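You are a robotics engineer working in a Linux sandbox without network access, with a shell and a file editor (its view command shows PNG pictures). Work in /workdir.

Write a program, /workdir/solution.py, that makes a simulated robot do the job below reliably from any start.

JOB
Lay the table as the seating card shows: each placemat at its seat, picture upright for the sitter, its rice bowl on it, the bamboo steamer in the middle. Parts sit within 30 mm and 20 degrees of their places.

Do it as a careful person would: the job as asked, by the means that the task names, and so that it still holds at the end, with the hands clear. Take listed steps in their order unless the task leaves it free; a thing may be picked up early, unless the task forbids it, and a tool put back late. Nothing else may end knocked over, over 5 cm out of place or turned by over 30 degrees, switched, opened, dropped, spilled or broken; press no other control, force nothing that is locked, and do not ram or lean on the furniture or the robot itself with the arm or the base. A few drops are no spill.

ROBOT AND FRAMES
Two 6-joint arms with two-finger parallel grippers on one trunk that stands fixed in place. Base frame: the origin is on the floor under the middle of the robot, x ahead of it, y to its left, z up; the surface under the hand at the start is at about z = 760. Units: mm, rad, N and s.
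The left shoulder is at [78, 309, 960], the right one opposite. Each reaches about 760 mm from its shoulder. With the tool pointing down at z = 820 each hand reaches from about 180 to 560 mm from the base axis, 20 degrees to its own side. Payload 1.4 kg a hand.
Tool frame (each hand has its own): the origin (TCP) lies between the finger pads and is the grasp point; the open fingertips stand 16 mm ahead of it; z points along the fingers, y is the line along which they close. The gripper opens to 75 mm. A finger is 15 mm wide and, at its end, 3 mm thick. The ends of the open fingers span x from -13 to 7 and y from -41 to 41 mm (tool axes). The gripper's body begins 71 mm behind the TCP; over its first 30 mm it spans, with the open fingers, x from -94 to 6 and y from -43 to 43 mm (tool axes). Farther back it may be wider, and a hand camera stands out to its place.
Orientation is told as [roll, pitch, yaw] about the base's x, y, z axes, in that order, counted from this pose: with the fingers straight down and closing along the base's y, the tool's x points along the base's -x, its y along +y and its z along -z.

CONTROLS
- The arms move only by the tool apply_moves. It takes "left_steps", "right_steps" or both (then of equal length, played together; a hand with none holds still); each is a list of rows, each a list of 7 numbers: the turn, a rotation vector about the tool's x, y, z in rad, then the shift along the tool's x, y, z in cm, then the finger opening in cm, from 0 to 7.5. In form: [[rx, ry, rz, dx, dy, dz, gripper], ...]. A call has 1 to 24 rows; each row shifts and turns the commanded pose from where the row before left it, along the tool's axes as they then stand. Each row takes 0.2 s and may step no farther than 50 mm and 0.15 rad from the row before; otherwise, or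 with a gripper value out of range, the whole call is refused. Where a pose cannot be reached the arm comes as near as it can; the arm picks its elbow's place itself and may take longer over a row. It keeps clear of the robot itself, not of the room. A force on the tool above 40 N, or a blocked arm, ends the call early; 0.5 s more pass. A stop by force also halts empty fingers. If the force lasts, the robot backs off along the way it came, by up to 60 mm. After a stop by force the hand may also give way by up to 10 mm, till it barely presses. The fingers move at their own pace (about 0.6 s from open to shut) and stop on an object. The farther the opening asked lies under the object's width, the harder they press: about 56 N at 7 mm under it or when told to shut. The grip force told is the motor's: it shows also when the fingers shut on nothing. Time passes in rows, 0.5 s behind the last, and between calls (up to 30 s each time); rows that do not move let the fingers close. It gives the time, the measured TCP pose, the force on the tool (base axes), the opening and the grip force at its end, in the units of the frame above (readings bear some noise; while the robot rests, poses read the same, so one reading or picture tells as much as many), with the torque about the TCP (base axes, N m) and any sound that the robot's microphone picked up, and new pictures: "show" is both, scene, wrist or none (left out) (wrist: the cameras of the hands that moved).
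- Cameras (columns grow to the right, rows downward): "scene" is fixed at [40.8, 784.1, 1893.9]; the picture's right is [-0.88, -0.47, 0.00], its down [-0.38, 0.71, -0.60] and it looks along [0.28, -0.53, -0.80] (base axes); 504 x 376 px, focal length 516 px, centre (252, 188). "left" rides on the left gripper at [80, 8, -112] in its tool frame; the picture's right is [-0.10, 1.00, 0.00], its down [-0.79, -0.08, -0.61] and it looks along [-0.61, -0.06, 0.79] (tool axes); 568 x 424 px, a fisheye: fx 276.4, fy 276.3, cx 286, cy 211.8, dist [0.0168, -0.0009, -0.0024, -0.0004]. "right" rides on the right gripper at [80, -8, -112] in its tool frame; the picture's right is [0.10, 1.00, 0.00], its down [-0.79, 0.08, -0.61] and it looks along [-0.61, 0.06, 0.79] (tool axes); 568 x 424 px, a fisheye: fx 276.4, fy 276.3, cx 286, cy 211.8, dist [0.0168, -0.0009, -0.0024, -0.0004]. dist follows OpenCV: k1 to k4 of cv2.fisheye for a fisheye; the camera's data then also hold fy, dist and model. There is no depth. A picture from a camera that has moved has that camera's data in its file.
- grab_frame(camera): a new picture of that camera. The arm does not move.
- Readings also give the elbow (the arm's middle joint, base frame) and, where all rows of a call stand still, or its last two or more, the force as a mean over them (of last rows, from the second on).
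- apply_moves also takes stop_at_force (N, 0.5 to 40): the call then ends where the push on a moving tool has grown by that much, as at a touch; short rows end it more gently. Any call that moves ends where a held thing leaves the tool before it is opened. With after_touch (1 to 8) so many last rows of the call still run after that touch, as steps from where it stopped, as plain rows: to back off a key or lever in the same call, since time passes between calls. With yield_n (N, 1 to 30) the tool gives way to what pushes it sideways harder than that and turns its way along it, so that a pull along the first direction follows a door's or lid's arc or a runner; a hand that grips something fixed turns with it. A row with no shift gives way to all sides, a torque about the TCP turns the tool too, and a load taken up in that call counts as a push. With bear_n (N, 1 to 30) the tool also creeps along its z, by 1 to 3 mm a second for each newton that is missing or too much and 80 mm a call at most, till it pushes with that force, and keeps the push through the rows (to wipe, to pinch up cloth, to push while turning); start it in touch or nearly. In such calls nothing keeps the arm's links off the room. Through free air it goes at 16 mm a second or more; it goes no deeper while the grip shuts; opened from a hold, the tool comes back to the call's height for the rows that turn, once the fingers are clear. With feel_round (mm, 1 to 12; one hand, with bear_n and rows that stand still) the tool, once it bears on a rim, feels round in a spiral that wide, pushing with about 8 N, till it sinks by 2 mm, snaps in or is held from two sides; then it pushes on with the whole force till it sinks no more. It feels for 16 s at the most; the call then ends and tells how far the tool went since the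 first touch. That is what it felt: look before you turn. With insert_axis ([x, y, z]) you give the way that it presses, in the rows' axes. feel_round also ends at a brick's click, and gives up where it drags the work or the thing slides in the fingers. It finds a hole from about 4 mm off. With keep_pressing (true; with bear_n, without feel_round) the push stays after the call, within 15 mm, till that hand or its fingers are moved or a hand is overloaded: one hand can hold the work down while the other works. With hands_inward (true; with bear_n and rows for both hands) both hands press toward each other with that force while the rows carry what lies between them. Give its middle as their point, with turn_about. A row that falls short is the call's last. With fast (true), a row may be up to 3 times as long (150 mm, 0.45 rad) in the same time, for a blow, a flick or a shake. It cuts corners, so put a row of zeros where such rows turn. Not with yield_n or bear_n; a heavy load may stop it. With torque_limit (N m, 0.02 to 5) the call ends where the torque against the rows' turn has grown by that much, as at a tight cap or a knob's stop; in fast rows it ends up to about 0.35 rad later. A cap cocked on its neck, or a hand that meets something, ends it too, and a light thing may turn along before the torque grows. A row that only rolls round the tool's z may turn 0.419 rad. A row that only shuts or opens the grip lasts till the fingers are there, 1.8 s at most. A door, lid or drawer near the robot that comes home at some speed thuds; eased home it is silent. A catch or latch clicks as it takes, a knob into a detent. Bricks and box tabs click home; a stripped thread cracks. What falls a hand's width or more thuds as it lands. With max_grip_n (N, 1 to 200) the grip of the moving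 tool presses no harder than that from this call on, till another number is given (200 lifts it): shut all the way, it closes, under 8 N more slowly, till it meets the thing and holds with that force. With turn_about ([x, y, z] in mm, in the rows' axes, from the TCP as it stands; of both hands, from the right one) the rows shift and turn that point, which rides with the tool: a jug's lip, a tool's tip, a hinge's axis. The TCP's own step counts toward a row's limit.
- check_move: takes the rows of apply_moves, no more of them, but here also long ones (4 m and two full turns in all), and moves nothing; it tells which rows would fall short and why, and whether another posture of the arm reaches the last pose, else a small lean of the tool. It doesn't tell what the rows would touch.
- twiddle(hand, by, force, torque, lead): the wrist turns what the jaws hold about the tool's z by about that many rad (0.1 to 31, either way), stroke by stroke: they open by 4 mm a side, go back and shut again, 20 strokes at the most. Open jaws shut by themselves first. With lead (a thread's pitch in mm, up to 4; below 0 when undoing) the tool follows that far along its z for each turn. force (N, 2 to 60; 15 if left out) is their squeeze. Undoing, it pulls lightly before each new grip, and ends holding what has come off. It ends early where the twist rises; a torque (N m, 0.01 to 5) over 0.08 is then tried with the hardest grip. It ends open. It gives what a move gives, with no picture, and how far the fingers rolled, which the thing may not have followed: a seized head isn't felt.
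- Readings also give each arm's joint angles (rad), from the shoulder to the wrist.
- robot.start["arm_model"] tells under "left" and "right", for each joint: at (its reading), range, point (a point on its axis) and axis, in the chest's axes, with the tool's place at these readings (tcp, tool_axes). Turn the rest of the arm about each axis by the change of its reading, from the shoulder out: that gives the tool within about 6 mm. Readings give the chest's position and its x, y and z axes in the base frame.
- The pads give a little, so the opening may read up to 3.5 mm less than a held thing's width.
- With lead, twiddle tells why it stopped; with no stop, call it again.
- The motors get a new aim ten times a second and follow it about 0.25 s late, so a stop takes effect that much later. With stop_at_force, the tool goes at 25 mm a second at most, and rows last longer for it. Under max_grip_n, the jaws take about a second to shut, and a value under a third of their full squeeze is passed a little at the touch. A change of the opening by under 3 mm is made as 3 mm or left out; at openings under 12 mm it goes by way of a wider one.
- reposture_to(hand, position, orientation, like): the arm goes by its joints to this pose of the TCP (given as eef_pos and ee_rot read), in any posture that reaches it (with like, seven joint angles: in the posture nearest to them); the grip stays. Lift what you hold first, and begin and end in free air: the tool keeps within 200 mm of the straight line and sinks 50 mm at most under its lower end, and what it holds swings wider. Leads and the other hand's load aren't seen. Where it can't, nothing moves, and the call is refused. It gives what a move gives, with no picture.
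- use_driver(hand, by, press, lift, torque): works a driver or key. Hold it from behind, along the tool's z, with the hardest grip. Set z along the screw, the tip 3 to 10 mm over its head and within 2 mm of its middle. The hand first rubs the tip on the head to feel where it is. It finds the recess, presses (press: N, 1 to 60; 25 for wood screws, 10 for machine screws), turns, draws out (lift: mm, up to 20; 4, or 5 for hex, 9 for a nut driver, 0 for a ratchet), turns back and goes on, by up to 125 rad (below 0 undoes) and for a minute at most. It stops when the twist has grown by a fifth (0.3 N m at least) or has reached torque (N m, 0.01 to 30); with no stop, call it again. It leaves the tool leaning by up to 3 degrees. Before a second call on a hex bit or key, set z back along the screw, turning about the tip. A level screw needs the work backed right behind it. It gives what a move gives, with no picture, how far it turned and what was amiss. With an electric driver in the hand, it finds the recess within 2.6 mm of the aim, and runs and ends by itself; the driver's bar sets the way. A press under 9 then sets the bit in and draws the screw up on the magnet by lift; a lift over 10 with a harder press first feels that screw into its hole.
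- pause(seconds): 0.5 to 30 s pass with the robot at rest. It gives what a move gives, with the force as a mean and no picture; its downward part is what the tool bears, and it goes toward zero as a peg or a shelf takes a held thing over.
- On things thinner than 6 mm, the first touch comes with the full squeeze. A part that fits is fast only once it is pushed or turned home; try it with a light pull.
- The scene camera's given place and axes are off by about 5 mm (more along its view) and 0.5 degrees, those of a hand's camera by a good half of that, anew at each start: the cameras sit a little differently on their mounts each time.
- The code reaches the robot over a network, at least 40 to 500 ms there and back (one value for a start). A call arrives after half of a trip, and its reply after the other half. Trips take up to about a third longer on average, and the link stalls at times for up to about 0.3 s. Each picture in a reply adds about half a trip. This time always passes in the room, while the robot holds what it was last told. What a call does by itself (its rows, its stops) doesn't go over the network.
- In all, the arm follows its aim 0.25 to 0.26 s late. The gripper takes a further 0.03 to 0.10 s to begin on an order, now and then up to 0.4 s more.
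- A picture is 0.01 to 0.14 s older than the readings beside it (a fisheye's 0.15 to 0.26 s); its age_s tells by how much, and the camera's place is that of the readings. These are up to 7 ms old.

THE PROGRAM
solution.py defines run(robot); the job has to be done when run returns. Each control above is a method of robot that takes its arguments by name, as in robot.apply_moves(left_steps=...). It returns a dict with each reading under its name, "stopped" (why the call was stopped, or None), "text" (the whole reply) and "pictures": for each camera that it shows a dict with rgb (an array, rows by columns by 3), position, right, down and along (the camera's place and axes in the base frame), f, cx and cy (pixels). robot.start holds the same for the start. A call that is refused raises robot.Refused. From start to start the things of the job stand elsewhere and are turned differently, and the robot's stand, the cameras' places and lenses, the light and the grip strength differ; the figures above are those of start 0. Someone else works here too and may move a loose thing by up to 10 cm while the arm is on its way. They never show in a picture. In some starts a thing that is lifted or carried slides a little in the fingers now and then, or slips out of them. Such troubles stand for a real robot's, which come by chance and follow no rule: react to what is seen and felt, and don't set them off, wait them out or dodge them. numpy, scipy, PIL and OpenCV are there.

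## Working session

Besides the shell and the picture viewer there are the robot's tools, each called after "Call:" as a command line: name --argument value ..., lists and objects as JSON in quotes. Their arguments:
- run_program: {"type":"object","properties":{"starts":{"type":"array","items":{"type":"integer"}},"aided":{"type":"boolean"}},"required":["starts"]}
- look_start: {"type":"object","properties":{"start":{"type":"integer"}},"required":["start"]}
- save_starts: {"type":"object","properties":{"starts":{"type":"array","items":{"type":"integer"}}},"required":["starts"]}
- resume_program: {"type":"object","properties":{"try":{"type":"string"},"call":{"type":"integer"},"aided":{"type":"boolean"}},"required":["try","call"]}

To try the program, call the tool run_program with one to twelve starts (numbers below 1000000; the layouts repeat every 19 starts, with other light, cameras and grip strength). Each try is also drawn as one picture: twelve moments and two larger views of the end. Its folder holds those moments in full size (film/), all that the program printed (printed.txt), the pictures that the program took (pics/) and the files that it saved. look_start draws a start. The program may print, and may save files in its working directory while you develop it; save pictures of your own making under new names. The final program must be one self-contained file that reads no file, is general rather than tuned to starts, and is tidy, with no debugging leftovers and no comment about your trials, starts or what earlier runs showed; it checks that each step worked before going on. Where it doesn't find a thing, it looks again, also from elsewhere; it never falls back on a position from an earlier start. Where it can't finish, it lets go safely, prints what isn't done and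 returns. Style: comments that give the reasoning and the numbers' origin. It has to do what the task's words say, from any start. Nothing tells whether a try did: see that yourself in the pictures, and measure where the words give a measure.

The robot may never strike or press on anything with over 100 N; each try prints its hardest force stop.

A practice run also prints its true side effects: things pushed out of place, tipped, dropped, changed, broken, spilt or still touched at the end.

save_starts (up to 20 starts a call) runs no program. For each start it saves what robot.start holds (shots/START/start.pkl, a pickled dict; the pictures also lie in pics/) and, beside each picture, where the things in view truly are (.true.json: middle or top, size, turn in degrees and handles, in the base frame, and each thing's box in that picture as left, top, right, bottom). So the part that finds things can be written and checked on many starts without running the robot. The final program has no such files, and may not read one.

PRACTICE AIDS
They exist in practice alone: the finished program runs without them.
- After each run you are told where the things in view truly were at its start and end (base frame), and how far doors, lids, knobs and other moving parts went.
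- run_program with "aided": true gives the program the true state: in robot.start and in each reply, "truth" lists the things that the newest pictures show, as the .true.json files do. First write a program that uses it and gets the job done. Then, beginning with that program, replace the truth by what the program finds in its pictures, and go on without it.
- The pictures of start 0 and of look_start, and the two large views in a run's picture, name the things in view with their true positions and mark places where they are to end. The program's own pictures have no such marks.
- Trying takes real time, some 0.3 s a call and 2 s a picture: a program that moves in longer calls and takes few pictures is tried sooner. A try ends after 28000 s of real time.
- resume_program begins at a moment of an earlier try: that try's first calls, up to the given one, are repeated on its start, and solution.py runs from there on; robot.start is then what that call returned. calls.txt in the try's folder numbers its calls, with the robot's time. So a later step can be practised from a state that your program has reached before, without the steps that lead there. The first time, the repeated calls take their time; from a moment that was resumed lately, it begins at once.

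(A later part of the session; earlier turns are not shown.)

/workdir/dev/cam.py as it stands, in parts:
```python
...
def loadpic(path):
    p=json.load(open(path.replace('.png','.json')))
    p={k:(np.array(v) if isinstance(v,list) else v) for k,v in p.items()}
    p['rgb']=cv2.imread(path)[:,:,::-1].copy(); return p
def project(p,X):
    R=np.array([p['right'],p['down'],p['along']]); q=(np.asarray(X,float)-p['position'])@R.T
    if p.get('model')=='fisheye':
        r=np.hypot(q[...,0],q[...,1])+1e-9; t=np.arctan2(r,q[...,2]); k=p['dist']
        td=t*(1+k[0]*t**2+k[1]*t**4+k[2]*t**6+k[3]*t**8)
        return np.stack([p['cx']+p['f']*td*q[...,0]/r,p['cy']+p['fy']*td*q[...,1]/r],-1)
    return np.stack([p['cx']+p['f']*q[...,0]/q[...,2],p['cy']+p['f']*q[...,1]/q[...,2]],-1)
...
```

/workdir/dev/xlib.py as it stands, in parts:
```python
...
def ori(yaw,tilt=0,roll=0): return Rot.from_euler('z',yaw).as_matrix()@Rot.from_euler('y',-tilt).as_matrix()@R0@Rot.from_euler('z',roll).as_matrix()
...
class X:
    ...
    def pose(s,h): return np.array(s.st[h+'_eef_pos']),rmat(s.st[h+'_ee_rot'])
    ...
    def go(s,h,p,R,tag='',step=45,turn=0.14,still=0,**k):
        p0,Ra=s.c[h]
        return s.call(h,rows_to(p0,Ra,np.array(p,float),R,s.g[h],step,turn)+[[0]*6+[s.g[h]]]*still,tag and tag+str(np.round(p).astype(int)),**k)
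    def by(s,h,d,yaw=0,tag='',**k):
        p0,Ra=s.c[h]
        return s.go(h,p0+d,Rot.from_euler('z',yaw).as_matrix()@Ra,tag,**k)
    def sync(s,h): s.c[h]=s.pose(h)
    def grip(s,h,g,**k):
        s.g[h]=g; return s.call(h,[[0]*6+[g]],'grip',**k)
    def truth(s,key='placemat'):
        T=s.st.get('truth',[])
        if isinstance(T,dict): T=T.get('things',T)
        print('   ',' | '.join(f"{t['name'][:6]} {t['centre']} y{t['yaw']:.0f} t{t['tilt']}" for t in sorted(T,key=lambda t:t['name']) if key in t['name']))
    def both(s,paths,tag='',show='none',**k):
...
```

```bash
cd /workdir; head -n 17 $(ls -d runs/* | tail -1)/printed.txt | cut -c1-250
```

```text
hover[ 506 -387  850] | 504 -387 850 | 0 0 90 | Fz -1.3 w 35 => [590.0, -387.0, 786.0] y72 t0
dn[ 506 -387  802] | 509 -388 807 | 0 0 90 | Fz 1.7 w 35
grip | 507 -387 805 | 0 0 90 | Fz 1.6 w 3 => [592.0, -377.0, 787.0] y79 t0
lift[ 506 -387  842] | 495 -386 826 | 4 0 90 | Fz -4.4 w 3 => [578.0, -375.0, 799.0] y79 t4
lift[ 506 -387  902] | 498 -388 884 | 4 0 90 | Fz -4.3 w 3
carry[ 330 -110  900] | 323 -118 890 | 3 -1 147 | Fz -3.4 w 3 => [360.0, -43.0, 864.0] y136 t3
dn[ 330 -110  815] | 328 -114 817 | 1 0 147 | Fz 2.4 w 3 => [367.0, -39.0, 797.0] y136 t1
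dn[ 330 -110  797] | 327 -114 810 | 1 0 147 | Fz 9.9 w 3 => [366.0, -38.0, 792.0] y136 t4
grip | 328 -113 813 | 1 0 147 | Fz 0.5 w 35 => [367.0, -38.0, 792.0] y136 t4
up[ 330 -110  887] | 333 -110 884 | 0 0 147 | Fz -0.5 w 35 => [367.0, -38.0, 792.0] y136 t4
hover[ 326 -305  860] | 326 -305 861 | 17 0 0 | Fz -0.3 w 50 => [340.0, 219.0, 789.0] y6 t0
dn[ 326 -291  808] | 328 -294 809 | 17 0 0 | Fz 1.1 w 50 => [340.0, 219.0, 789.0] y6 t0
grip | 327 -293 808 | 17 0 0 | Fz 1.6 w 10 => [340.0, 219.0, 789.0] y6 t0
    rice b [340.0, 219.0, 789.0] y6 t0 | rice b [321.0, 381.0, 789.0] y170 t0 | rice b [559.0, 307.0, 789.0] y80 t0 | rice b [360.0, -523.0, 789.0] y-78 t0 | rice b [332.0, -239.0, 791.0] y-101 t5
lift[ 326 -291  848] | 327 -292 841 | 17 0 0 | Fz -3.3 w 10 => [340.0, 219.0, 789.0] y6 t0
    rice b [340.0, 219.0, 789.0] y6 t0 | rice b [321.0, 381.0, 789.0] y170 t0 | rice b [559.0, 307.0, 789.0] y80 t0 | rice b [360.0, -523.0, 789.0] y-78 t0 | rice b [332.0, -238.0, 823.0] y-101 t5
carry[ 306 -401  848] | 308 -404 844 | 16 -1 0 | Fz -1.9 w 10 => [340.0, 219.0, 789.0] y6 t0
```

```bash
cd /workdir
cat > dev/e1.py <<'E'
def run(robot):
    x=X(robot); h='right'
    def thing(): return np.array([t for t in x.st['truth'] if x.K in t['name']][0]['centre'])
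    def press(m,R,depth,z=782):
        x.go(h,[m[0],m[1],835],R); x.sync(h); x.go(h,[m[0],m[1],z+12],R); x.go(h,[m[0],m[1],z-depth],R,'dn',step=4)
    def up():
        p,R=x.pose(h); c=x.c[h][0]
        x.by(h,[p[0]-c[0],p[1]-c[1],0]); x.by(h,[0,0,850-c[2]],tag='up',show='wrist',step=20)
    x.K='dog'; x.g[h]=0
    press([522,-105],ori(0.3,0.35),10,z=785)
    for i in range(3): x.by(h,[20,-25,0],step=8,tag='drag',show='wrist'); x.truth('cat')
    up(); x.truth('cat')
    x.go(h,[350,-300,950],ori(0))
    h='left'; x.K='rabbit'; x.g[h]=0
    x.go(h,[450,150,900],ori(-0.3,0.35))
    for depth,d in ((6,[0,25,0]),(20,[0,-25,0])):
        x.by(h,[0,0,0],show='wrist')
        press(thing(),ori(-0.3,0.45),depth,z=785)
        for i in range(3): x.by(h,d,step=8,tag='drag',show='wrist'); x.truth('pink')
        up(); x.truth('pink')
E
cat dev/xlib.py dev/e1.py > solution.py
```

```text
(no output)
```

Call:
resume_program --try "runs/006_start0" --call 31 --aided true

```text
start 0: the program ran to its end; ended at 98 s after 28 calls; force stops 0; side effects: none; picture: runs/010_start0/film.png
truly, at the start (base frame, mm): cat placemat middle [504.0, -119.0, 762.0], turned -24.0 degrees; rice bowl middle [340.0, 219.0, 789.0], turned 6.0 degrees; rabbit placemat middle [545.0, 67.0, 766.0], turned -154.0 degrees; rice bowl middle [321.0, 381.0, 789.0], turned 170.0 degrees; pink bear placemat middle [553.0, 69.0, 762.0], turned 91.0 degrees; rice bowl middle [559.0, 307.0, 789.0], turned 80.0 degrees; brown bear placemat middle [491.0, -38.0, 770.0], turned -162.0 degrees; rice bowl middle [360.0, -523.0, 789.0], turned -78.0 degrees; dog placemat middle [524.0, -104.0, 766.0], turned 51.0 degrees; rice bowl middle [326.0, -239.0, 789.0], turned -92.0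 degrees; bamboo steamer middle [590.0, -387.0, 786.0], turned 72.0 degrees
truly, at the end (base frame, mm): cat placemat middle [543.0, -160.0, 762.0], turned -25.0 degrees; rice bowl middle [340.0, 219.0, 789.0], turned 6.0 degrees; rabbit placemat middle [564.0, 46.0, 766.0], turned -155.0 degrees; rice bowl middle [321.0, 381.0, 789.0], turned 170.0 degrees; pink bear placemat middle [572.0, 48.0, 762.0], turned 91.0 degrees; rice bowl middle [559.0, 307.0, 789.0], turned 80.0 degrees; brown bear placemat middle [329.0, -54.0, 762.0], turned -163.0 degrees; rice bowl middle [360.0, -523.0, 789.0], turned -78.0 degrees; dog placemat middle [562.0, -146.0, 766.0], turned 50.0 degrees; rice bowl middle [326.0, -239.0, 789.0], turned -92.0 degrees; bamboo steamer middle [590.0, -387.0, 786.0], turned 72.0 degrees; seating card middle [824.0, -24.0, 874.0], turned -85.0 degrees
dn[ 522 -105  775] | 529 -107 785 | 0 -21 17 | Fz 2.9 w 0
drag[ 542 -130  775] | 542 -121 784 | 3 -21 17 | Fz 2.0 w 0 => [525.0, -108.0, 766.0] y53 t0
    cat pl [507.0, -123.0, 762.0] y-22 t0
drag[ 562 -155  775] | 566 -146 784 | 2 -21 17 | Fz 1.8 w 0 => [545.0, -127.0, 766.0] y52 t0
    cat pl [527.0, -142.0, 762.0] y-24 t0
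drag[ 582 -180  775] | 586 -172 784 | 2 -21 17 | Fz 1.2 w 0 => [561.0, -146.0, 766.0] y50 t0
    cat pl [543.0, -160.0, 762.0] y-25 t0
up[ 586 -172  850] | 590 -171 844 | 1 -20 17 | Fz 0.3 w 0 => [562.0, -146.0, 766.0] y50 t0
    cat pl [543.0, -160.0, 762.0] y-25 t0
dn[544  68 779] | 545 68 787 | 0 -26 -17 | Fz 3.6 w 0
drag[544  93 779] | 546 75 788 | -3 -28 -17 | Fz 1.5 w 0 => [544.0, 68.0, 766.0] y-155 t0
    pink b [553.0, 70.0, 762.0] y91 t0
drag[544 118 779] | 550 101 787 | -3 -28 -17 | Fz 1.5 w 0 => [545.0, 74.0, 766.0] y-155 t0
    pink b [554.0, 76.0, 762.0] y91 t0
drag[544 143 779] | 551 130 787 | -2 -28 -17 | Fz 1.7 w 0 => [546.0, 94.0, 766.0] y-154 t0
    pink b [555.0, 95.0, 762.0] y91 t0
up[551 130 850] | 548 131 846 | 0 -25 -17 | Fz -1.0 w 0 => [546.0, 94.0, 766.0] y-154 t0
    pink b [555.0, 95.0, 762.0] y91 t0
dn[546  94 765] | 547 92 785 | 0 -26 -17 | Fz 9.4 w 0
drag[546  69 765] | 547 88 784 | 4 -24 -18 | Fz 9.0 w 0 => [548.0, 93.0, 766.0] y-154 t0
    pink b [556.0, 94.0, 762.0] y91 t0
drag[546  44 765] | 554 69 785 | 6 -25 -17 | Fz 8.7 w 0 => [554.0, 79.0, 766.0] y-155 t0
    pink b [562.0, 81.0, 762.0] y91 t0
drag[546  19 765] | 564 36 785 | 4 -28 -17 | Fz 6.6 w 0 => [564.0, 46.0, 766.0] y-155 t0
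    pink b [571.0, 49.0, 762.0] y91 t0
up[564  36 850] | 569 35 840 | 1 -25 -17 | Fz -0.7 w 0 => [564.0, 46.0, 766.0] y-155 t0
    pink b [572.0, 48.0, 762.0] y91 t0
```

```bash
cd /workdir
cat > dev/e1.py <<'E'
def run(robot):
    x=X(robot); h='left'; x.K='rabbit'; x.g[h]=0
    def z(): return x.st[h+'_eef_pos'][2]
    def thing(k): return np.array([t for t in x.st['truth'] if k in t['name']][0]['centre'])
    def attempt(h_,S,sg,key,low):
        nonlocal h; h=h_; x.g[h]=0; x.K=key
        x.by(h,[0,0,0],show='wrist'); m=thing(key)
        a=np.arctan2(*(m[:2]-S)[::-1]); r=np.hypot(*(m[:2]-S)); a0=a-sg*108/r
        p=S+r*np.array([np.cos(a0),np.sin(a0)]); R=ori(a0,0.45)
        x.go(h,[*p,835],R); x.sync(h); x.go(h,[*p,790],R); x.go(h,[*p,768],R,'dn',step=4); z0=z(); print(z0)
        for i in range(9):
            e=z0+6-z()
            if i and abs(e)<0.7: break
            x.by(h,[0,0,np.clip(e,-3,3) if i else 10]); print('  cmd',x.c[h][0][2].round(1),'z',round(z()-z0,1))
        for i in range(3):
            c,Rc=x.c[h]; Q=Rot.from_euler('z',sg*35/r).as_matrix(); S3=np.array([*S,0])
            x.go(h,S3+Q@(c-S3),Q@Rc,'sweep',step=8,show='wrist'); print('   z',round(z()-z0,1)); x.truth(low)
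        x.by(h,[0,0,100])
    attempt('left',np.array([60,300.]),1,'rabbit','pink')
    x.go(h,[350,300,950],ori(0)); x.sync('right'); x.go('right',[450,-150,900],ori(0.3,0.3))
    attempt('right',np.array([60,-300.]),-1,'dog','cat')
E
cat dev/xlib.py dev/e1.py > solution.py; tail -n 1 runs/010_start0/calls.txt
```

```text
59 97.7 s apply_moves
```

Call:
resume_program --try "runs/010_start0" --call 59 --aided true

```text
start 0: the program ran to its end; ended at 138 s after 28 calls; force stops 0; side effects: none; picture: runs/011_start0/film.png
truly, at the start (base frame, mm): cat placemat middle [504.0, -119.0, 762.0], turned -24.0 degrees; rice bowl middle [340.0, 219.0, 789.0], turned 6.0 degrees; rabbit placemat middle [545.0, 67.0, 766.0], turned -154.0 degrees; rice bowl middle [321.0, 381.0, 789.0], turned 170.0 degrees; pink bear placemat middle [553.0, 69.0, 762.0], turned 91.0 degrees; rice bowl middle [559.0, 307.0, 789.0], turned 80.0 degrees; brown bear placemat middle [491.0, -38.0, 770.0], turned -162.0 degrees; rice bowl middle [360.0, -523.0, 789.0], turned -78.0 degrees; dog placemat middle [524.0, -104.0, 766.0], turned 51.0 degrees; rice bowl middle [326.0, -239.0, 789.0], turned -92.0 degrees; bamboo steamer middle [590.0, -387.0, 786.0], turned 72.0 degrees
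truly, at the end (base frame, mm): cat placemat middle [543.0, -162.0, 762.0], turned -26.0 degrees; rice bowl middle [340.0, 219.0, 789.0], turned 6.0 degrees; rabbit placemat middle [568.0, 52.0, 766.0], turned -155.0 degrees; rice bowl middle [321.0, 381.0, 789.0], turned 170.0 degrees; pink bear placemat middle [572.0, 49.0, 762.0], turned 91.0 degrees; rice bowl middle [559.0, 307.0, 789.0], turned 80.0 degrees; brown bear placemat middle [329.0, -54.0, 762.0], turned -163.0 degrees; rice bowl middle [360.0, -523.0, 789.0], turned -78.0 degrees; dog placemat middle [562.0, -148.0, 766.0], turned 50.0 degrees; rice bowl middle [326.0, -239.0, 789.0], turned -92.0 degrees; bamboo steamer middle [590.0, -387.0, 786.0], turned 72.0 degrees; seating card middle [824.0, -24.0, 874.0], turned -85.0 degrees
dn[506 -45 768] | 508 -48 781 | 0 -27 -38 | Fz 2.7 w 0
781.3
  cmd 778.0 z 0.8
  cmd 781.0 z 2.0
  cmd 784.0 z 2.7
  cmd 787.0 z 6.0
sweep[527 -17 787] | 530 -21 794 | 0 -27 -35 | Fz 0.9 w 0 => [568.0, 52.0, 766.0] y-155 t0
   z 12.4
    pink b [572.0, 48.0, 762.0] y91 t0
sweep[546  13 787] | 547 10 790 | 0 -26 -31 | Fz -0.6 w 0 => [568.0, 52.0, 766.0] y-155 t0
   z 8.3
    pink b [572.0, 48.0, 762.0] y91 t0
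sweep[563  43 787] | 565 41 793 | 0 -27 -28 | Fz -0.1 w 0 => [568.0, 52.0, 766.0] y-155 t0
   z 12.0
    pink b [572.0, 49.0, 762.0] y91 t0
dn[520 -47 768] | 522 -44 777 | 0 -26 29 | Fz 4.3 w 0
776.7
  cmd 778.0 z 1.2
  cmd 781.0 z 1.0
  cmd 784.0 z 1.5
  cmd 787.0 z 3.9
  cmd 789.1 z 4.5
  cmd 790.6 z 5.6
sweep[536 -78 791] | 538 -73 787 | 0 -26 26 | Fz -1.3 w 0 => [562.0, -146.0, 766.0] y50 t0
   z 10.2
    cat pl [543.0, -160.0, 762.0] y-25 t0
sweep[ 550 -110  791] | 551 -105 786 | 1 -26 22 | Fz -0.1 w 0 => [562.0, -147.0, 766.0] y50 t0
   z 8.9
    cat pl [543.0, -161.0, 762.0] y-26 t0
sweep[ 561 -143  791] | 562 -138 785 | 0 -26 18 | Fz -0.5 w 0 => [562.0, -148.0, 766.0] y50 t0
   z 8.2
    cat pl [543.0, -162.0, 762.0] y-26 t0
```

```bash
cd /workdir
cat > dev/e1.py <<'E'
def run(robot):
    x=X(robot); x.sync('right'); x.g['right']=0; x.go('right',[400,-350,930],ori(0.0,0.2)); h='left'; x.K='rabbit'; x.g[h]=0
    def z(): return x.st[h+'_eef_pos'][2]
    def thing(k): return np.array([t for t in x.st['truth'] if k in t['name']][0]['centre'])
    def spread(d,gap,lean,hover):
        m=thing('rabbit'); u=np.array([np.cos(d),np.sin(d)]); R=ori(d-np.pi/2,0.4)@Rot.from_euler('x',-lean).as_matrix()
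        print('y axis',R[:,1].round(2))
        p=m[:2]-(85+gap)*u-16*R[:2,2]
        x.go(h,[*p,830],R); x.sync(h); x.go(h,[*p,800],R); x.sync(h); x.go(h,[*p,766],R,'dn',step=3); z0=z(); print(z0)
        if hover:
          x.by(h,[0,0,z0-766],step=4)
          for i in range(9):
            e=z0+hover-z()
            print('  cmd',x.c[h][0][2].round(1),'z',round(z()-z0,1))
            if i and abs(e)<0.7: break
            x.by(h,[0,0,np.clip(e,-3,3)])
        x.grip(h,7.5,show='wrist'); print('   z',round(z()-z0,1)); x.truth('pink')
        x.by(h,[0,0,60],step=15,show='wrist'); x.truth('rab'); x.grip(h,0,show='wrist')
    x.go(h,[500,50,860],ori(-0.3,0.4),show='wrist')
    spread(1.3,13,0.0,6)
    spread(1.3,9,0.1,0)
    spread(1.3,9,0.1,0)
E
cat dev/xlib.py dev/e1.py > solution.py; tail -n 1 runs/011_start0/calls.txt
```

```text
87 138.1 s apply_moves
```

Call:
resume_program --try "runs/011_start0" --call 87 --aided true

```text
start 0: the program ran to its end; ended at 178 s after 25 calls; force stops 1, the hardest at 40 N; side effects: none; picture: runs/012_start0/film.png
truly, at the start (base frame, mm): cat placemat middle [504.0, -119.0, 762.0], turned -24.0 degrees; rice bowl middle [340.0, 219.0, 789.0], turned 6.0 degrees; rabbit placemat middle [545.0, 67.0, 766.0], turned -154.0 degrees; rice bowl middle [321.0, 381.0, 789.0], turned 170.0 degrees; pink bear placemat middle [553.0, 69.0, 762.0], turned 91.0 degrees; rice bowl middle [559.0, 307.0, 789.0], turned 80.0 degrees; brown bear placemat middle [491.0, -38.0, 770.0], turned -162.0 degrees; rice bowl middle [360.0, -523.0, 789.0], turned -78.0 degrees; dog placemat middle [524.0, -104.0, 766.0], turned 51.0 degrees; rice bowl middle [326.0, -239.0, 789.0], turned -92.0 degrees; bamboo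 steamer middle [590.0, -387.0, 786.0], turned 72.0 degrees
truly, at the end (base frame, mm): cat placemat middle [543.0, -162.0, 762.0], turned -26.0 degrees; rice bowl middle [340.0, 219.0, 789.0], turned 6.0 degrees; rabbit placemat middle [569.0, 55.0, 766.0], turned -155.0 degrees; rice bowl middle [321.0, 381.0, 789.0], turned 170.0 degrees; pink bear placemat middle [573.0, 52.0, 762.0], turned 91.0 degrees; rice bowl middle [559.0, 307.0, 789.0], turned 80.0 degrees; brown bear placemat middle [329.0, -54.0, 762.0], turned -163.0 degrees; rice bowl middle [360.0, -523.0, 789.0], turned -78.0 degrees; dog placemat middle [562.0, -148.0, 766.0], turned 50.0 degrees; rice bowl middle [326.0, -239.0, 789.0], turned -92.0 degrees; bamboo steamer middle [590.0, -387.0, 786.0], turned 72.0 degrees; seating card middle [824.0, -24.0, 874.0], turned -85.0 degrees
y axis [0.27 0.96 0.  ]
dn[536 -41 766] | 539 -43 796 | -1 -25 -15 | Fz -1.2 w 0 stopped in row 12 (left hand): the force on the tool passed 
796.2
  cmd 796.2 z 20.0
  cmd 793.2 z 17.2
  cmd 790.2 z 11.9
  cmd 787.2 z 15.6
  cmd 784.2 z 6.4
grip | 540 -42 807 | -1 -26 -15 | Fz 0.0 w 75 => [569.0, 55.0, 766.0] y-155 t0
   z 11.1
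    pink b [573.0, 52.0, 762.0] y91 t0
    rabbit [569.0, 55.0, 766.0] y-155 t0
grip | 536 -38 834 | -1 -25 -15 | Fz 0.0 w 0 => [569.0, 55.0, 766.0] y-155 t0
y axis [0.23 0.97 0.09]
dn[537 -35 766] | 534 -33 789 | 4 -24 -15 | Fz 0.5 w 0 left hand out of reach, approached as far as the arm can: ro
788.6
grip | 535 -32 789 | 4 -24 -15 | Fz -1.2 w 75 => [569.0, 55.0, 766.0] y-155 t0
   z 0.1
    pink b [573.0, 52.0, 762.0] y91 t0
    rabbit [569.0, 55.0, 766.0] y-155 t0
grip | 532 -31 817 | 4 -24 -15 | Fz -1.1 w 0 => [569.0, 55.0, 766.0] y-155 t0
y axis [0.23 0.97 0.09]
dn[537 -35 766] | 530 -32 808 | 4 -24 -16 | Fz 1.7 w 0 left hand out of reach, approached as far as the arm can: ro
808.0
grip | 531 -31 808 | 5 -24 -15 | Fz -0.8 w 75 => [569.0, 55.0, 766.0] y-155 t0
   z 0.2
    pink b [573.0, 52.0, 762.0] y91 t0
    rabbit [569.0, 55.0, 766.0] y-155 t0
grip | 527 -28 816 | 5 -23 -16 | Fz -0.8 w 0 => [569.0, 55.0, 766.0] y-155 t0
```

```bash
cd /workdir
sed -i 's/R=ori(d-np.pi\/2,0.4)/R=ori(d-np.pi\/2,0.62)/; s/spread(1.3,/spread(1.1,/' dev/e1.py; cat dev/xlib.py dev/e1.py > solution.py
```

```text
(no output)
```

Call:
resume_program --try "runs/011_start0" --call 87 --aided true

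```text
start 0: the program ran to its end; ended at 181 s after 27 calls; force stops 0; side effects: none; picture: runs/013_start0/film.png
truly, at the start (base frame, mm): cat placemat middle [504.0, -119.0, 762.0], turned -24.0 degrees; rice bowl middle [340.0, 219.0, 789.0], turned 6.0 degrees; rabbit placemat middle [545.0, 67.0, 766.0], turned -154.0 degrees; rice bowl middle [321.0, 381.0, 789.0], turned 170.0 degrees; pink bear placemat middle [553.0, 69.0, 762.0], turned 91.0 degrees; rice bowl middle [559.0, 307.0, 789.0], turned 80.0 degrees; brown bear placemat middle [491.0, -38.0, 770.0], turned -162.0 degrees; rice bowl middle [360.0, -523.0, 789.0], turned -78.0 degrees; dog placemat middle [524.0, -104.0, 766.0], turned 51.0 degrees; rice bowl middle [326.0, -239.0, 789.0], turned -92.0 degrees; bamboo steamer middle [590.0, -387.0, 786.0], turned 72.0 degrees
truly, at the end (base frame, mm): cat placemat middle [543.0, -162.0, 762.0], turned -26.0 degrees; rice bowl middle [340.0, 219.0, 789.0], turned 6.0 degrees; rabbit placemat middle [595.0, 74.0, 766.0], turned -149.0 degrees; rice bowl middle [321.0, 381.0, 789.0], turned 170.0 degrees; pink bear placemat middle [575.0, 21.0, 762.0], turned 96.0 degrees; rice bowl middle [559.0, 307.0, 789.0], turned 80.0 degrees; brown bear placemat middle [329.0, -54.0, 762.0], turned -163.0 degrees; rice bowl middle [360.0, -523.0, 789.0], turned -78.0 degrees; dog placemat middle [562.0, -148.0, 766.0], turned 50.0 degrees; rice bowl middle [326.0, -239.0, 789.0], turned -92.0 degrees; bamboo steamer middle [590.0, -387.0, 786.0], turned 72.0 degrees; seating card middle [824.0, -24.0, 874.0], turned -85.0 degrees
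y axis [0.45 0.89 0.  ]
dn[515 -31 766] | 518 -31 780 | 1 -35 -28 | Fz 7.6 w 0
779.5
  cmd 779.5 z 1.5
  cmd 782.5 z 1.6
  cmd 785.5 z 1.4
  cmd 788.5 z 2.3
  cmd 791.5 z 2.5
  cmd 794.5 z 4.5
  cmd 796.0 z 6.3
grip | 519 -30 787 | 0 -35 -27 | Fz -0.9 w 75 => [584.0, 82.0, 766.0] y-156 t0
   z 7.5
    pink b [579.0, 61.0, 762.0] y90 t0
    rabbit [584.0, 82.0, 766.0] y-156 t0
grip | 519 -31 849 | 0 -35 -27 | Fz 0.7 w 0 => [584.0, 82.0, 766.0] y-156 t0
y axis [0.4  0.91 0.08]
dn[532   1 766] | 538 -1 782 | 6 -36 -27 | Fz 6.3 w 0
782.2
grip | 550 -1 788 | 8 -39 -27 | Fz 5.2 w 75 => [587.0, 73.0, 766.0] y-152 t0
   z 6.0
    pink b [575.0, 35.0, 762.0] y95 t0
    rabbit [587.0, 73.0, 766.0] y-153 t0
grip | 534 2 817 | 6 -35 -27 | Fz -0.1 w 0 => [587.0, 73.0, 766.0] y-153 t0
y axis [0.4  0.91 0.08]
dn[535  -8 766] | 535 -9 783 | 6 -36 -27 | Fz 5.9 w 0
782.6
grip | 550 -1 788 | 8 -38 -27 | Fz 4.5 w 75 => [595.0, 74.0, 766.0] y-149 t0
   z 5.7
    pink b [575.0, 21.0, 762.0] y96 t0
    rabbit [595.0, 74.0, 766.0] y-149 t0
grip | 534 -6 821 | 6 -35 -27 | Fz -0.1 w 0 => [595.0, 74.0, 766.0] y-149 t0
```

```bash
cd /workdir
cat > dev/e1.py <<'E'
def run(robot):
    x=X(robot); h='left'; x.K='rabbit'; x.g[h]=0
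    def thing(k): return np.array([t for t in x.st['truth'] if k in t['name']][0]['centre'])
    def press(m,R,depth,z=782):
        m=m[:2]-16*R[:2,2]-5*R[:2,0]
        x.go(h,[m[0],m[1],835],R); x.sync(h); x.go(h,[m[0],m[1],z+12],R); x.go(h,[m[0],m[1],z-depth],R,'dn',step=3,show='wrist')
    x.by(h,[0,0,20],show='wrist')
    u=thing('rabbit')-thing('pink'); u[2]=0; u/=np.linalg.norm(u)
    press(thing('rabbit')+70*u,ori(-0.3,0.62),10,z=781)
    for i in range(5): x.by(h,[-18,22,0],step=8,tag='drag',show='wrist'); x.truth('pink')
    x.by(h,[0,0,60],step=15,show='wrist'); x.truth()
E
cat dev/xlib.py dev/e1.py > solution.py; tail -n 1 runs/013_start0/calls.txt
```

```text
114 180.7 s apply_moves
```

Call:
resume_program --try "runs/013_start0" --call 114 --aided true

```text
start 0: the program ran to its end; ended at 198 s after 10 calls; force stops 0; side effects: none; picture: runs/014_start0/film.png
truly, at the start (base frame, mm): cat placemat middle [504.0, -119.0, 762.0], turned -24.0 degrees; rice bowl middle [340.0, 219.0, 789.0], turned 6.0 degrees; rabbit placemat middle [545.0, 67.0, 766.0], turned -154.0 degrees; rice bowl middle [321.0, 381.0, 789.0], turned 170.0 degrees; pink bear placemat middle [553.0, 69.0, 762.0], turned 91.0 degrees; rice bowl middle [559.0, 307.0, 789.0], turned 80.0 degrees; brown bear placemat middle [491.0, -38.0, 770.0], turned -162.0 degrees; rice bowl middle [360.0, -523.0, 789.0], turned -78.0 degrees; dog placemat middle [524.0, -104.0, 766.0], turned 51.0 degrees; rice bowl middle [326.0, -239.0, 789.0], turned -92.0 degrees; bamboo steamer middle [590.0, -387.0, 786.0], turned 72.0 degrees
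truly, at the end (base frame, mm): cat placemat middle [543.0, -162.0, 762.0], turned -26.0 degrees; rice bowl middle [340.0, 219.0, 789.0], turned 6.0 degrees; rabbit placemat middle [591.0, 130.0, 765.0], turned -122.0 degrees; rice bowl middle [321.0, 381.0, 789.0], turned 170.0 degrees; pink bear placemat middle [575.0, 21.0, 762.0], turned 96.0 degrees; rice bowl middle [559.0, 307.0, 789.0], turned 80.0 degrees; brown bear placemat middle [329.0, -54.0, 762.0], turned -163.0 degrees; rice bowl middle [360.0, -523.0, 789.0], turned -78.0 degrees; dog placemat middle [562.0, -148.0, 766.0], turned 50.0 degrees; rice bowl middle [326.0, -239.0, 789.0], turned -92.0 degrees; bamboo steamer middle [590.0, -387.0, 786.0], turned 72.0 degrees; seating card middle [824.0, -24.0, 874.0], turned -85.0 degrees
dn[615 141 771] | 614 138 784 | 0 -35 -17 | Fz 7.1 w 0 => [593.0, 75.0, 768.0] y-153 t4
drag[597 163 771] | 611 148 785 | -1 -39 -17 | Fz 1.0 w 0 => [595.0, 76.0, 768.0] y-150 t4
    pink b [575.0, 21.0, 762.0] y96 t0
drag[579 185 771] | 594 170 784 | -1 -39 -17 | Fz 1.1 w 0 => [599.0, 91.0, 767.0] y-136 t3
    pink b [575.0, 21.0, 762.0] y96 t0
drag[561 207 771] | 578 192 784 | -1 -40 -18 | Fz 1.7 w 0 => [597.0, 107.0, 766.0] y-128 t3
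    pink b [575.0, 21.0, 762.0] y96 t0
drag[543 229 771] | 554 218 780 | -1 -38 -17 | Fz 0.9 w 0 => [591.0, 130.0, 765.0] y-122 t2
    pink b [575.0, 21.0, 762.0] y96 t0
drag[525 251 771] | 538 240 780 | -1 -39 -18 | Fz 2.4 w 0 => [591.0, 130.0, 765.0] y-122 t2
    pink b [575.0, 21.0, 762.0] y96 t0
    brown  [329.0, -54.0, 762.0] y-163 t0 | cat pl [543.0, -162.0, 762.0] y-26 t0 | dog pl [562.0, -148.0, 766.0] y50 t0 | pink b [575.0, 21.0, 762.0] y96 t0 | rabbit [591.0, 130.0, 765.0] y-122 t2
```

```bash
cd /workdir
cat > dev/e1.py <<'E'
def run(robot):
    x=X(robot); x.sync('left'); x.g['left']=0; x.go('left',[400,330,930],ori(0.0,0.2)); h='right'; x.K='brown'; x.g[h]=0
    def thing(k): return np.array([t for t in x.st['truth'] if k in t['name']][0]['centre'])[:2]
    def U(a): return np.array([np.cos(a),np.sin(a)])
    def stroke(head,turn,delta):
        sg=np.sign(turn); c=thing('brown'); rho=85/np.sin(delta); O=c+rho*U(head+sg*np.pi/2); P=c-89*U(head+sg*delta)
        rp=np.linalg.norm(P-O); a=np.arctan2(*(P-O)[::-1]); A=np.linspace(-sg*28/rp,turn+sg*15/rp,22)
        pts=[O+rp*U(a+t) for t in A]; R=ori(0.2,0.0)
        print('expect',(O+rho*U(head-sg*np.pi/2+turn)).round(),np.degrees(turn))
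        x.go(h,[*pts[0],845],R); x.sync(h); x.go(h,[*pts[0],790],R,step=15); x.go(h,[*pts[0],770],R,'dn',step=3)
        for seg in (pts[1:8],pts[8:15],pts[15:]): x.both({h:[[*p,770] for p in seg]},'arc',show='wrist')
        p,_=x.pose(h); x.go(h,[*(p[:2]-8*U(head+turn+sg*delta)),770],R); x.by(h,[0,0,75],step=15,tag='up',show='wrist')
    x.go(h,[380,-150,900],ori(0.2,0.0),show='wrist')
    stroke(1.65,-0.7,0.54)
    stroke(-1.5,-0.7,0.66)
    stroke(1.9,-0.8,0.76)
E
cat dev/xlib.py dev/e1.py > solution.py; tail -n 1 runs/014_start0/calls.txt
```

```text
124 197.5 s apply_moves
```

Call:
resume_program --try "runs/014_start0" --call 124 --aided true

```text
start 0: the program ran to its end; ended at 248 s after 26 calls; force stops 0; side effects: none; picture: runs/015_start0/film.png
truly, at the start (base frame, mm): cat placemat middle [504.0, -119.0, 762.0], turned -24.0 degrees; rice bowl middle [340.0, 219.0, 789.0], turned 6.0 degrees; rabbit placemat middle [545.0, 67.0, 766.0], turned -154.0 degrees; rice bowl middle [321.0, 381.0, 789.0], turned 170.0 degrees; pink bear placemat middle [553.0, 69.0, 762.0], turned 91.0 degrees; rice bowl middle [559.0, 307.0, 789.0], turned 80.0 degrees; brown bear placemat middle [491.0, -38.0, 770.0], turned -162.0 degrees; rice bowl middle [360.0, -523.0, 789.0], turned -78.0 degrees; dog placemat middle [524.0, -104.0, 766.0], turned 51.0 degrees; rice bowl middle [326.0, -239.0, 789.0], turned -92.0 degrees; bamboo steamer middle [590.0, -387.0, 786.0], turned 72.0 degrees
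truly, at the end (base frame, mm): cat placemat middle [543.0, -162.0, 762.0], turned -26.0 degrees; rice bowl middle [363.0, 264.0, 789.0], turned 63.0 degrees; rabbit placemat middle [591.0, 130.0, 765.0], turned -122.0 degrees; rice bowl middle [321.0, 381.0, 789.0], turned 170.0 degrees; pink bear placemat middle [575.0, 21.0, 762.0], turned 96.0 degrees; rice bowl middle [559.0, 307.0, 789.0], turned 80.0 degrees; brown bear placemat middle [371.0, 152.0, 762.0], turned 125.0 degrees; rice bowl middle [360.0, -523.0, 789.0], turned -78.0 degrees; dog placemat middle [562.0, -148.0, 766.0], turned 50.0 degrees; rice bowl middle [326.0, -239.0, 789.0], turned -92.0 degrees; bamboo steamer middle [590.0, -387.0, 786.0], turned 72.0 degrees
expect [359.  55.] -40.10704565915762
dn[ 303 -158  770] | 304 -160 776 | 0 -1 11 | Fz 5.4 w 0
arc | [277. -97. 770.] [ 286. -119.  777.] Fz 6.1 None [] => [329.0, -42.0, 762.0] y-166 t0
arc | [270. -31. 770.] [269. -52. 778.] Fz 4.7 None [] => [337.0, 8.0, 762.0] y179 t0
arc | [282.  34. 770.] [281.  13. 780.] Fz 4.6 None [] => [350.0, 73.0, 762.0] y178 t0
up[273  10 845] | 276 5 842 | -1 -1 12 | Fz -0.4 w 0 => [350.0, 73.0, 762.0] y178 t0
expect [324. -18.] -40.10704565915762
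dn[386 172 770] | 342 97 819 | -1 0 11 | Fz -0.4 w 0
arc | [411. 115. 770.] [365.  41. 819.] Fz -0.9 None [] => [350.0, 73.0, 762.0] y178 t0
arc | [417.  53. 770.] [370. -19. 820.] Fz -1.3 None [] => [350.0, 73.0, 762.0] y178 t0
arc | [405.  -8. 770.] [357. -80. 820.] Fz -0.7 None [] => [350.0, 73.0, 762.0] y178 t0
up[365 -78 845] | 317 -150 895 | 0 0 11 | Fz -2.3 w 0 => [350.0, 73.0, 762.0] y178 t0
expect [357. 169.] -45.836623610465864
dn[332 -29 770] | 334 -28 778 | 0 0 11 | Fz 4.6 w 0
arc | [292.  25. 770.] [301.  15. 780.] Fz 3.9 None [] => [350.0, 90.0, 762.0] y171 t0
arc | [273.  88. 770.] [277.  70. 781.] Fz 4.8 None [] => [351.0, 125.0, 762.0] y153 t0
arc | [275. 154. 770.] [275. 140. 782.] Fz 2.5 None [] => [371.0, 152.0, 762.0] y125 t0
up[267 138 845] | 273 133 839 | -1 0 11 | Fz -0.7 w 0 => [371.0, 152.0, 762.0] y125 t0
```

```bash
cd /workdir
cat > dev/e1.py <<'E'
def run(robot):
    x=X(robot); x.g['right']=0; x.g['left']=7.5
    x.go('right',[380,-80,900],ori(0,0))
    x.go('left',[370,130,1000],ori(-1.4,1.35),'l',show='wrist')
    x.go('right',[380,-80,900],ori(1.57,0)); x.by('left',[0,0,0],show='wrist')
    x.grip('right',7.5); x.by('left',[0,0,0],show='wrist')
    print(x.st['text'])
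E
cat dev/xlib.py dev/e1.py > solution.py
```

```text
(no output)
```

Call:
run_program --starts '[0]'

```text
start 0: the program ran to its end; ended at 13 s after 6 calls; force stops 0; side effects: none; picture: runs/016_start0/film.png
truly, at the start (base frame, mm): cat placemat middle [504.0, -119.0, 762.0], turned -24.0 degrees; rice bowl middle [340.0, 219.0, 789.0], turned 6.0 degrees; rabbit placemat middle [545.0, 67.0, 766.0], turned -154.0 degrees; rice bowl middle [321.0, 381.0, 789.0], turned 170.0 degrees; pink bear placemat middle [553.0, 69.0, 762.0], turned 91.0 degrees; rice bowl middle [559.0, 307.0, 789.0], turned 80.0 degrees; brown bear placemat middle [491.0, -38.0, 770.0], turned -162.0 degrees; rice bowl middle [360.0, -523.0, 789.0], turned -78.0 degrees; dog placemat middle [524.0, -104.0, 766.0], turned 51.0 degrees; rice bowl middle [326.0, -239.0, 789.0], turned -92.0 degrees; bamboo steamer middle [590.0, -387.0, 786.0], turned 72.0 degrees
truly, at the end (base frame, mm): cat placemat middle [504.0, -119.0, 762.0], turned -24.0 degrees; rice bowl middle [340.0, 219.0, 789.0], turned 6.0 degrees; rabbit placemat middle [545.0, 67.0, 766.0], turned -154.0 degrees; rice bowl middle [321.0, 381.0, 789.0], turned 170.0 degrees; pink bear placemat middle [553.0, 69.0, 762.0], turned 91.0 degrees; rice bowl middle [559.0, 307.0, 789.0], turned 80.0 degrees; brown bear placemat middle [491.0, -38.0, 770.0], turned -162.0 degrees; rice bowl middle [360.0, -523.0, 789.0], turned -78.0 degrees; dog placemat middle [524.0, -104.0, 766.0], turned 51.0 degrees; rice bowl middle [326.0, -239.0, 789.0], turned -92.0 degrees; bamboo steamer middle [590.0, -387.0, 786.0], turned 72.0 degrees
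l[ 370  130 1000] | 370 131 1000 | 1 -77 -81 | Fz -0.3 w 75
grip | 379 -81 898 | 0 0 90 | Fz -0.9 w 75
time: 12.3
left_eef_pos: [370.5, 130.7, 999.9]
left_ee_rot: [0.002, -1.346, -1.398]
left_wrist_force: [-1.1, 0.0, 0.0]
left_mean force: [-0.65, 0.53, 0.43]
left_wrist_torque: [0.01, 0.05, 0.01]
left_width: 75.1
left_grasp_force: 0.0
left_joint angles: [0.068, -0.091, 0.0, 2.276, 0.148, 0.33, -0.733]
left_elbow: [56.1, 299.9, 1223.0]
right_eef_pos: [378.8, -81.0, 898.0]
right_ee_rot: [0.003, 0.007, 1.567]
right_wrist_force: [-0.6, -0.7, 0.8]
right_mean force: [-0.49, -0.23, -0.24]
right_wrist_torque: [0.02, -0.01, 0.02]
right_width: 74.7
right_grasp_force: 0.1
right_joint angles: [0.689, 0.588, 0.0, 1.389, 1.171, 1.573, -0.878]
right_elbow: [188.0, -194.1, 1180.1]
left joints allow a turn about the tool's z of: [1.222, -2.967]
chest position: [-0.0, -0.1, 960.0]
chest axes: [[1.0, 0.0, 0.0], [0.0, 1.0, 0.0], [0.0, 0.0, 1.0]]
```

```bash
cd /workdir/dev; cat > t4.py <<'E'
from cam import *; import glob
R=sorted(glob.glob('../runs/*'))[-1]; ims=[]
for f in sorted(glob.glob(R+'/pics/*_left.png'))[1:]:
    p=loadpic(f); s=0.6
    xs=np.arange(510,250,-s); zs=np.arange(1080,850,-s); Z,X=np.meshgrid(zs,xs,indexing='ij')
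    uv=project(p,np.stack([X,np.full_like(X,-80),Z],-1)).astype(np.float32)
    im=cv2.remap(p['rgb'],uv[...,0],uv[...,1],cv2.INTER_CUBIC)[:,:,::-1]; im=(255*(im/255.)**0.55).astype(np.uint8)
    for x in range(260,520,20): cv2.line(im,(int((510-x)/s),0),(int((510-x)/s),8 if x!=380 else 30),(0,255,255))
    for z in range(860,1080,20): cv2.line(im,(0,int((1080-z)/s)),(8 if z!=900 else 30,int((1080-z)/s)),(0,255,255))
    ims.append(im)
cv2.imwrite('a.png',np.hstack(ims))
E
python3 t4.py
```

```text
(no output)
```

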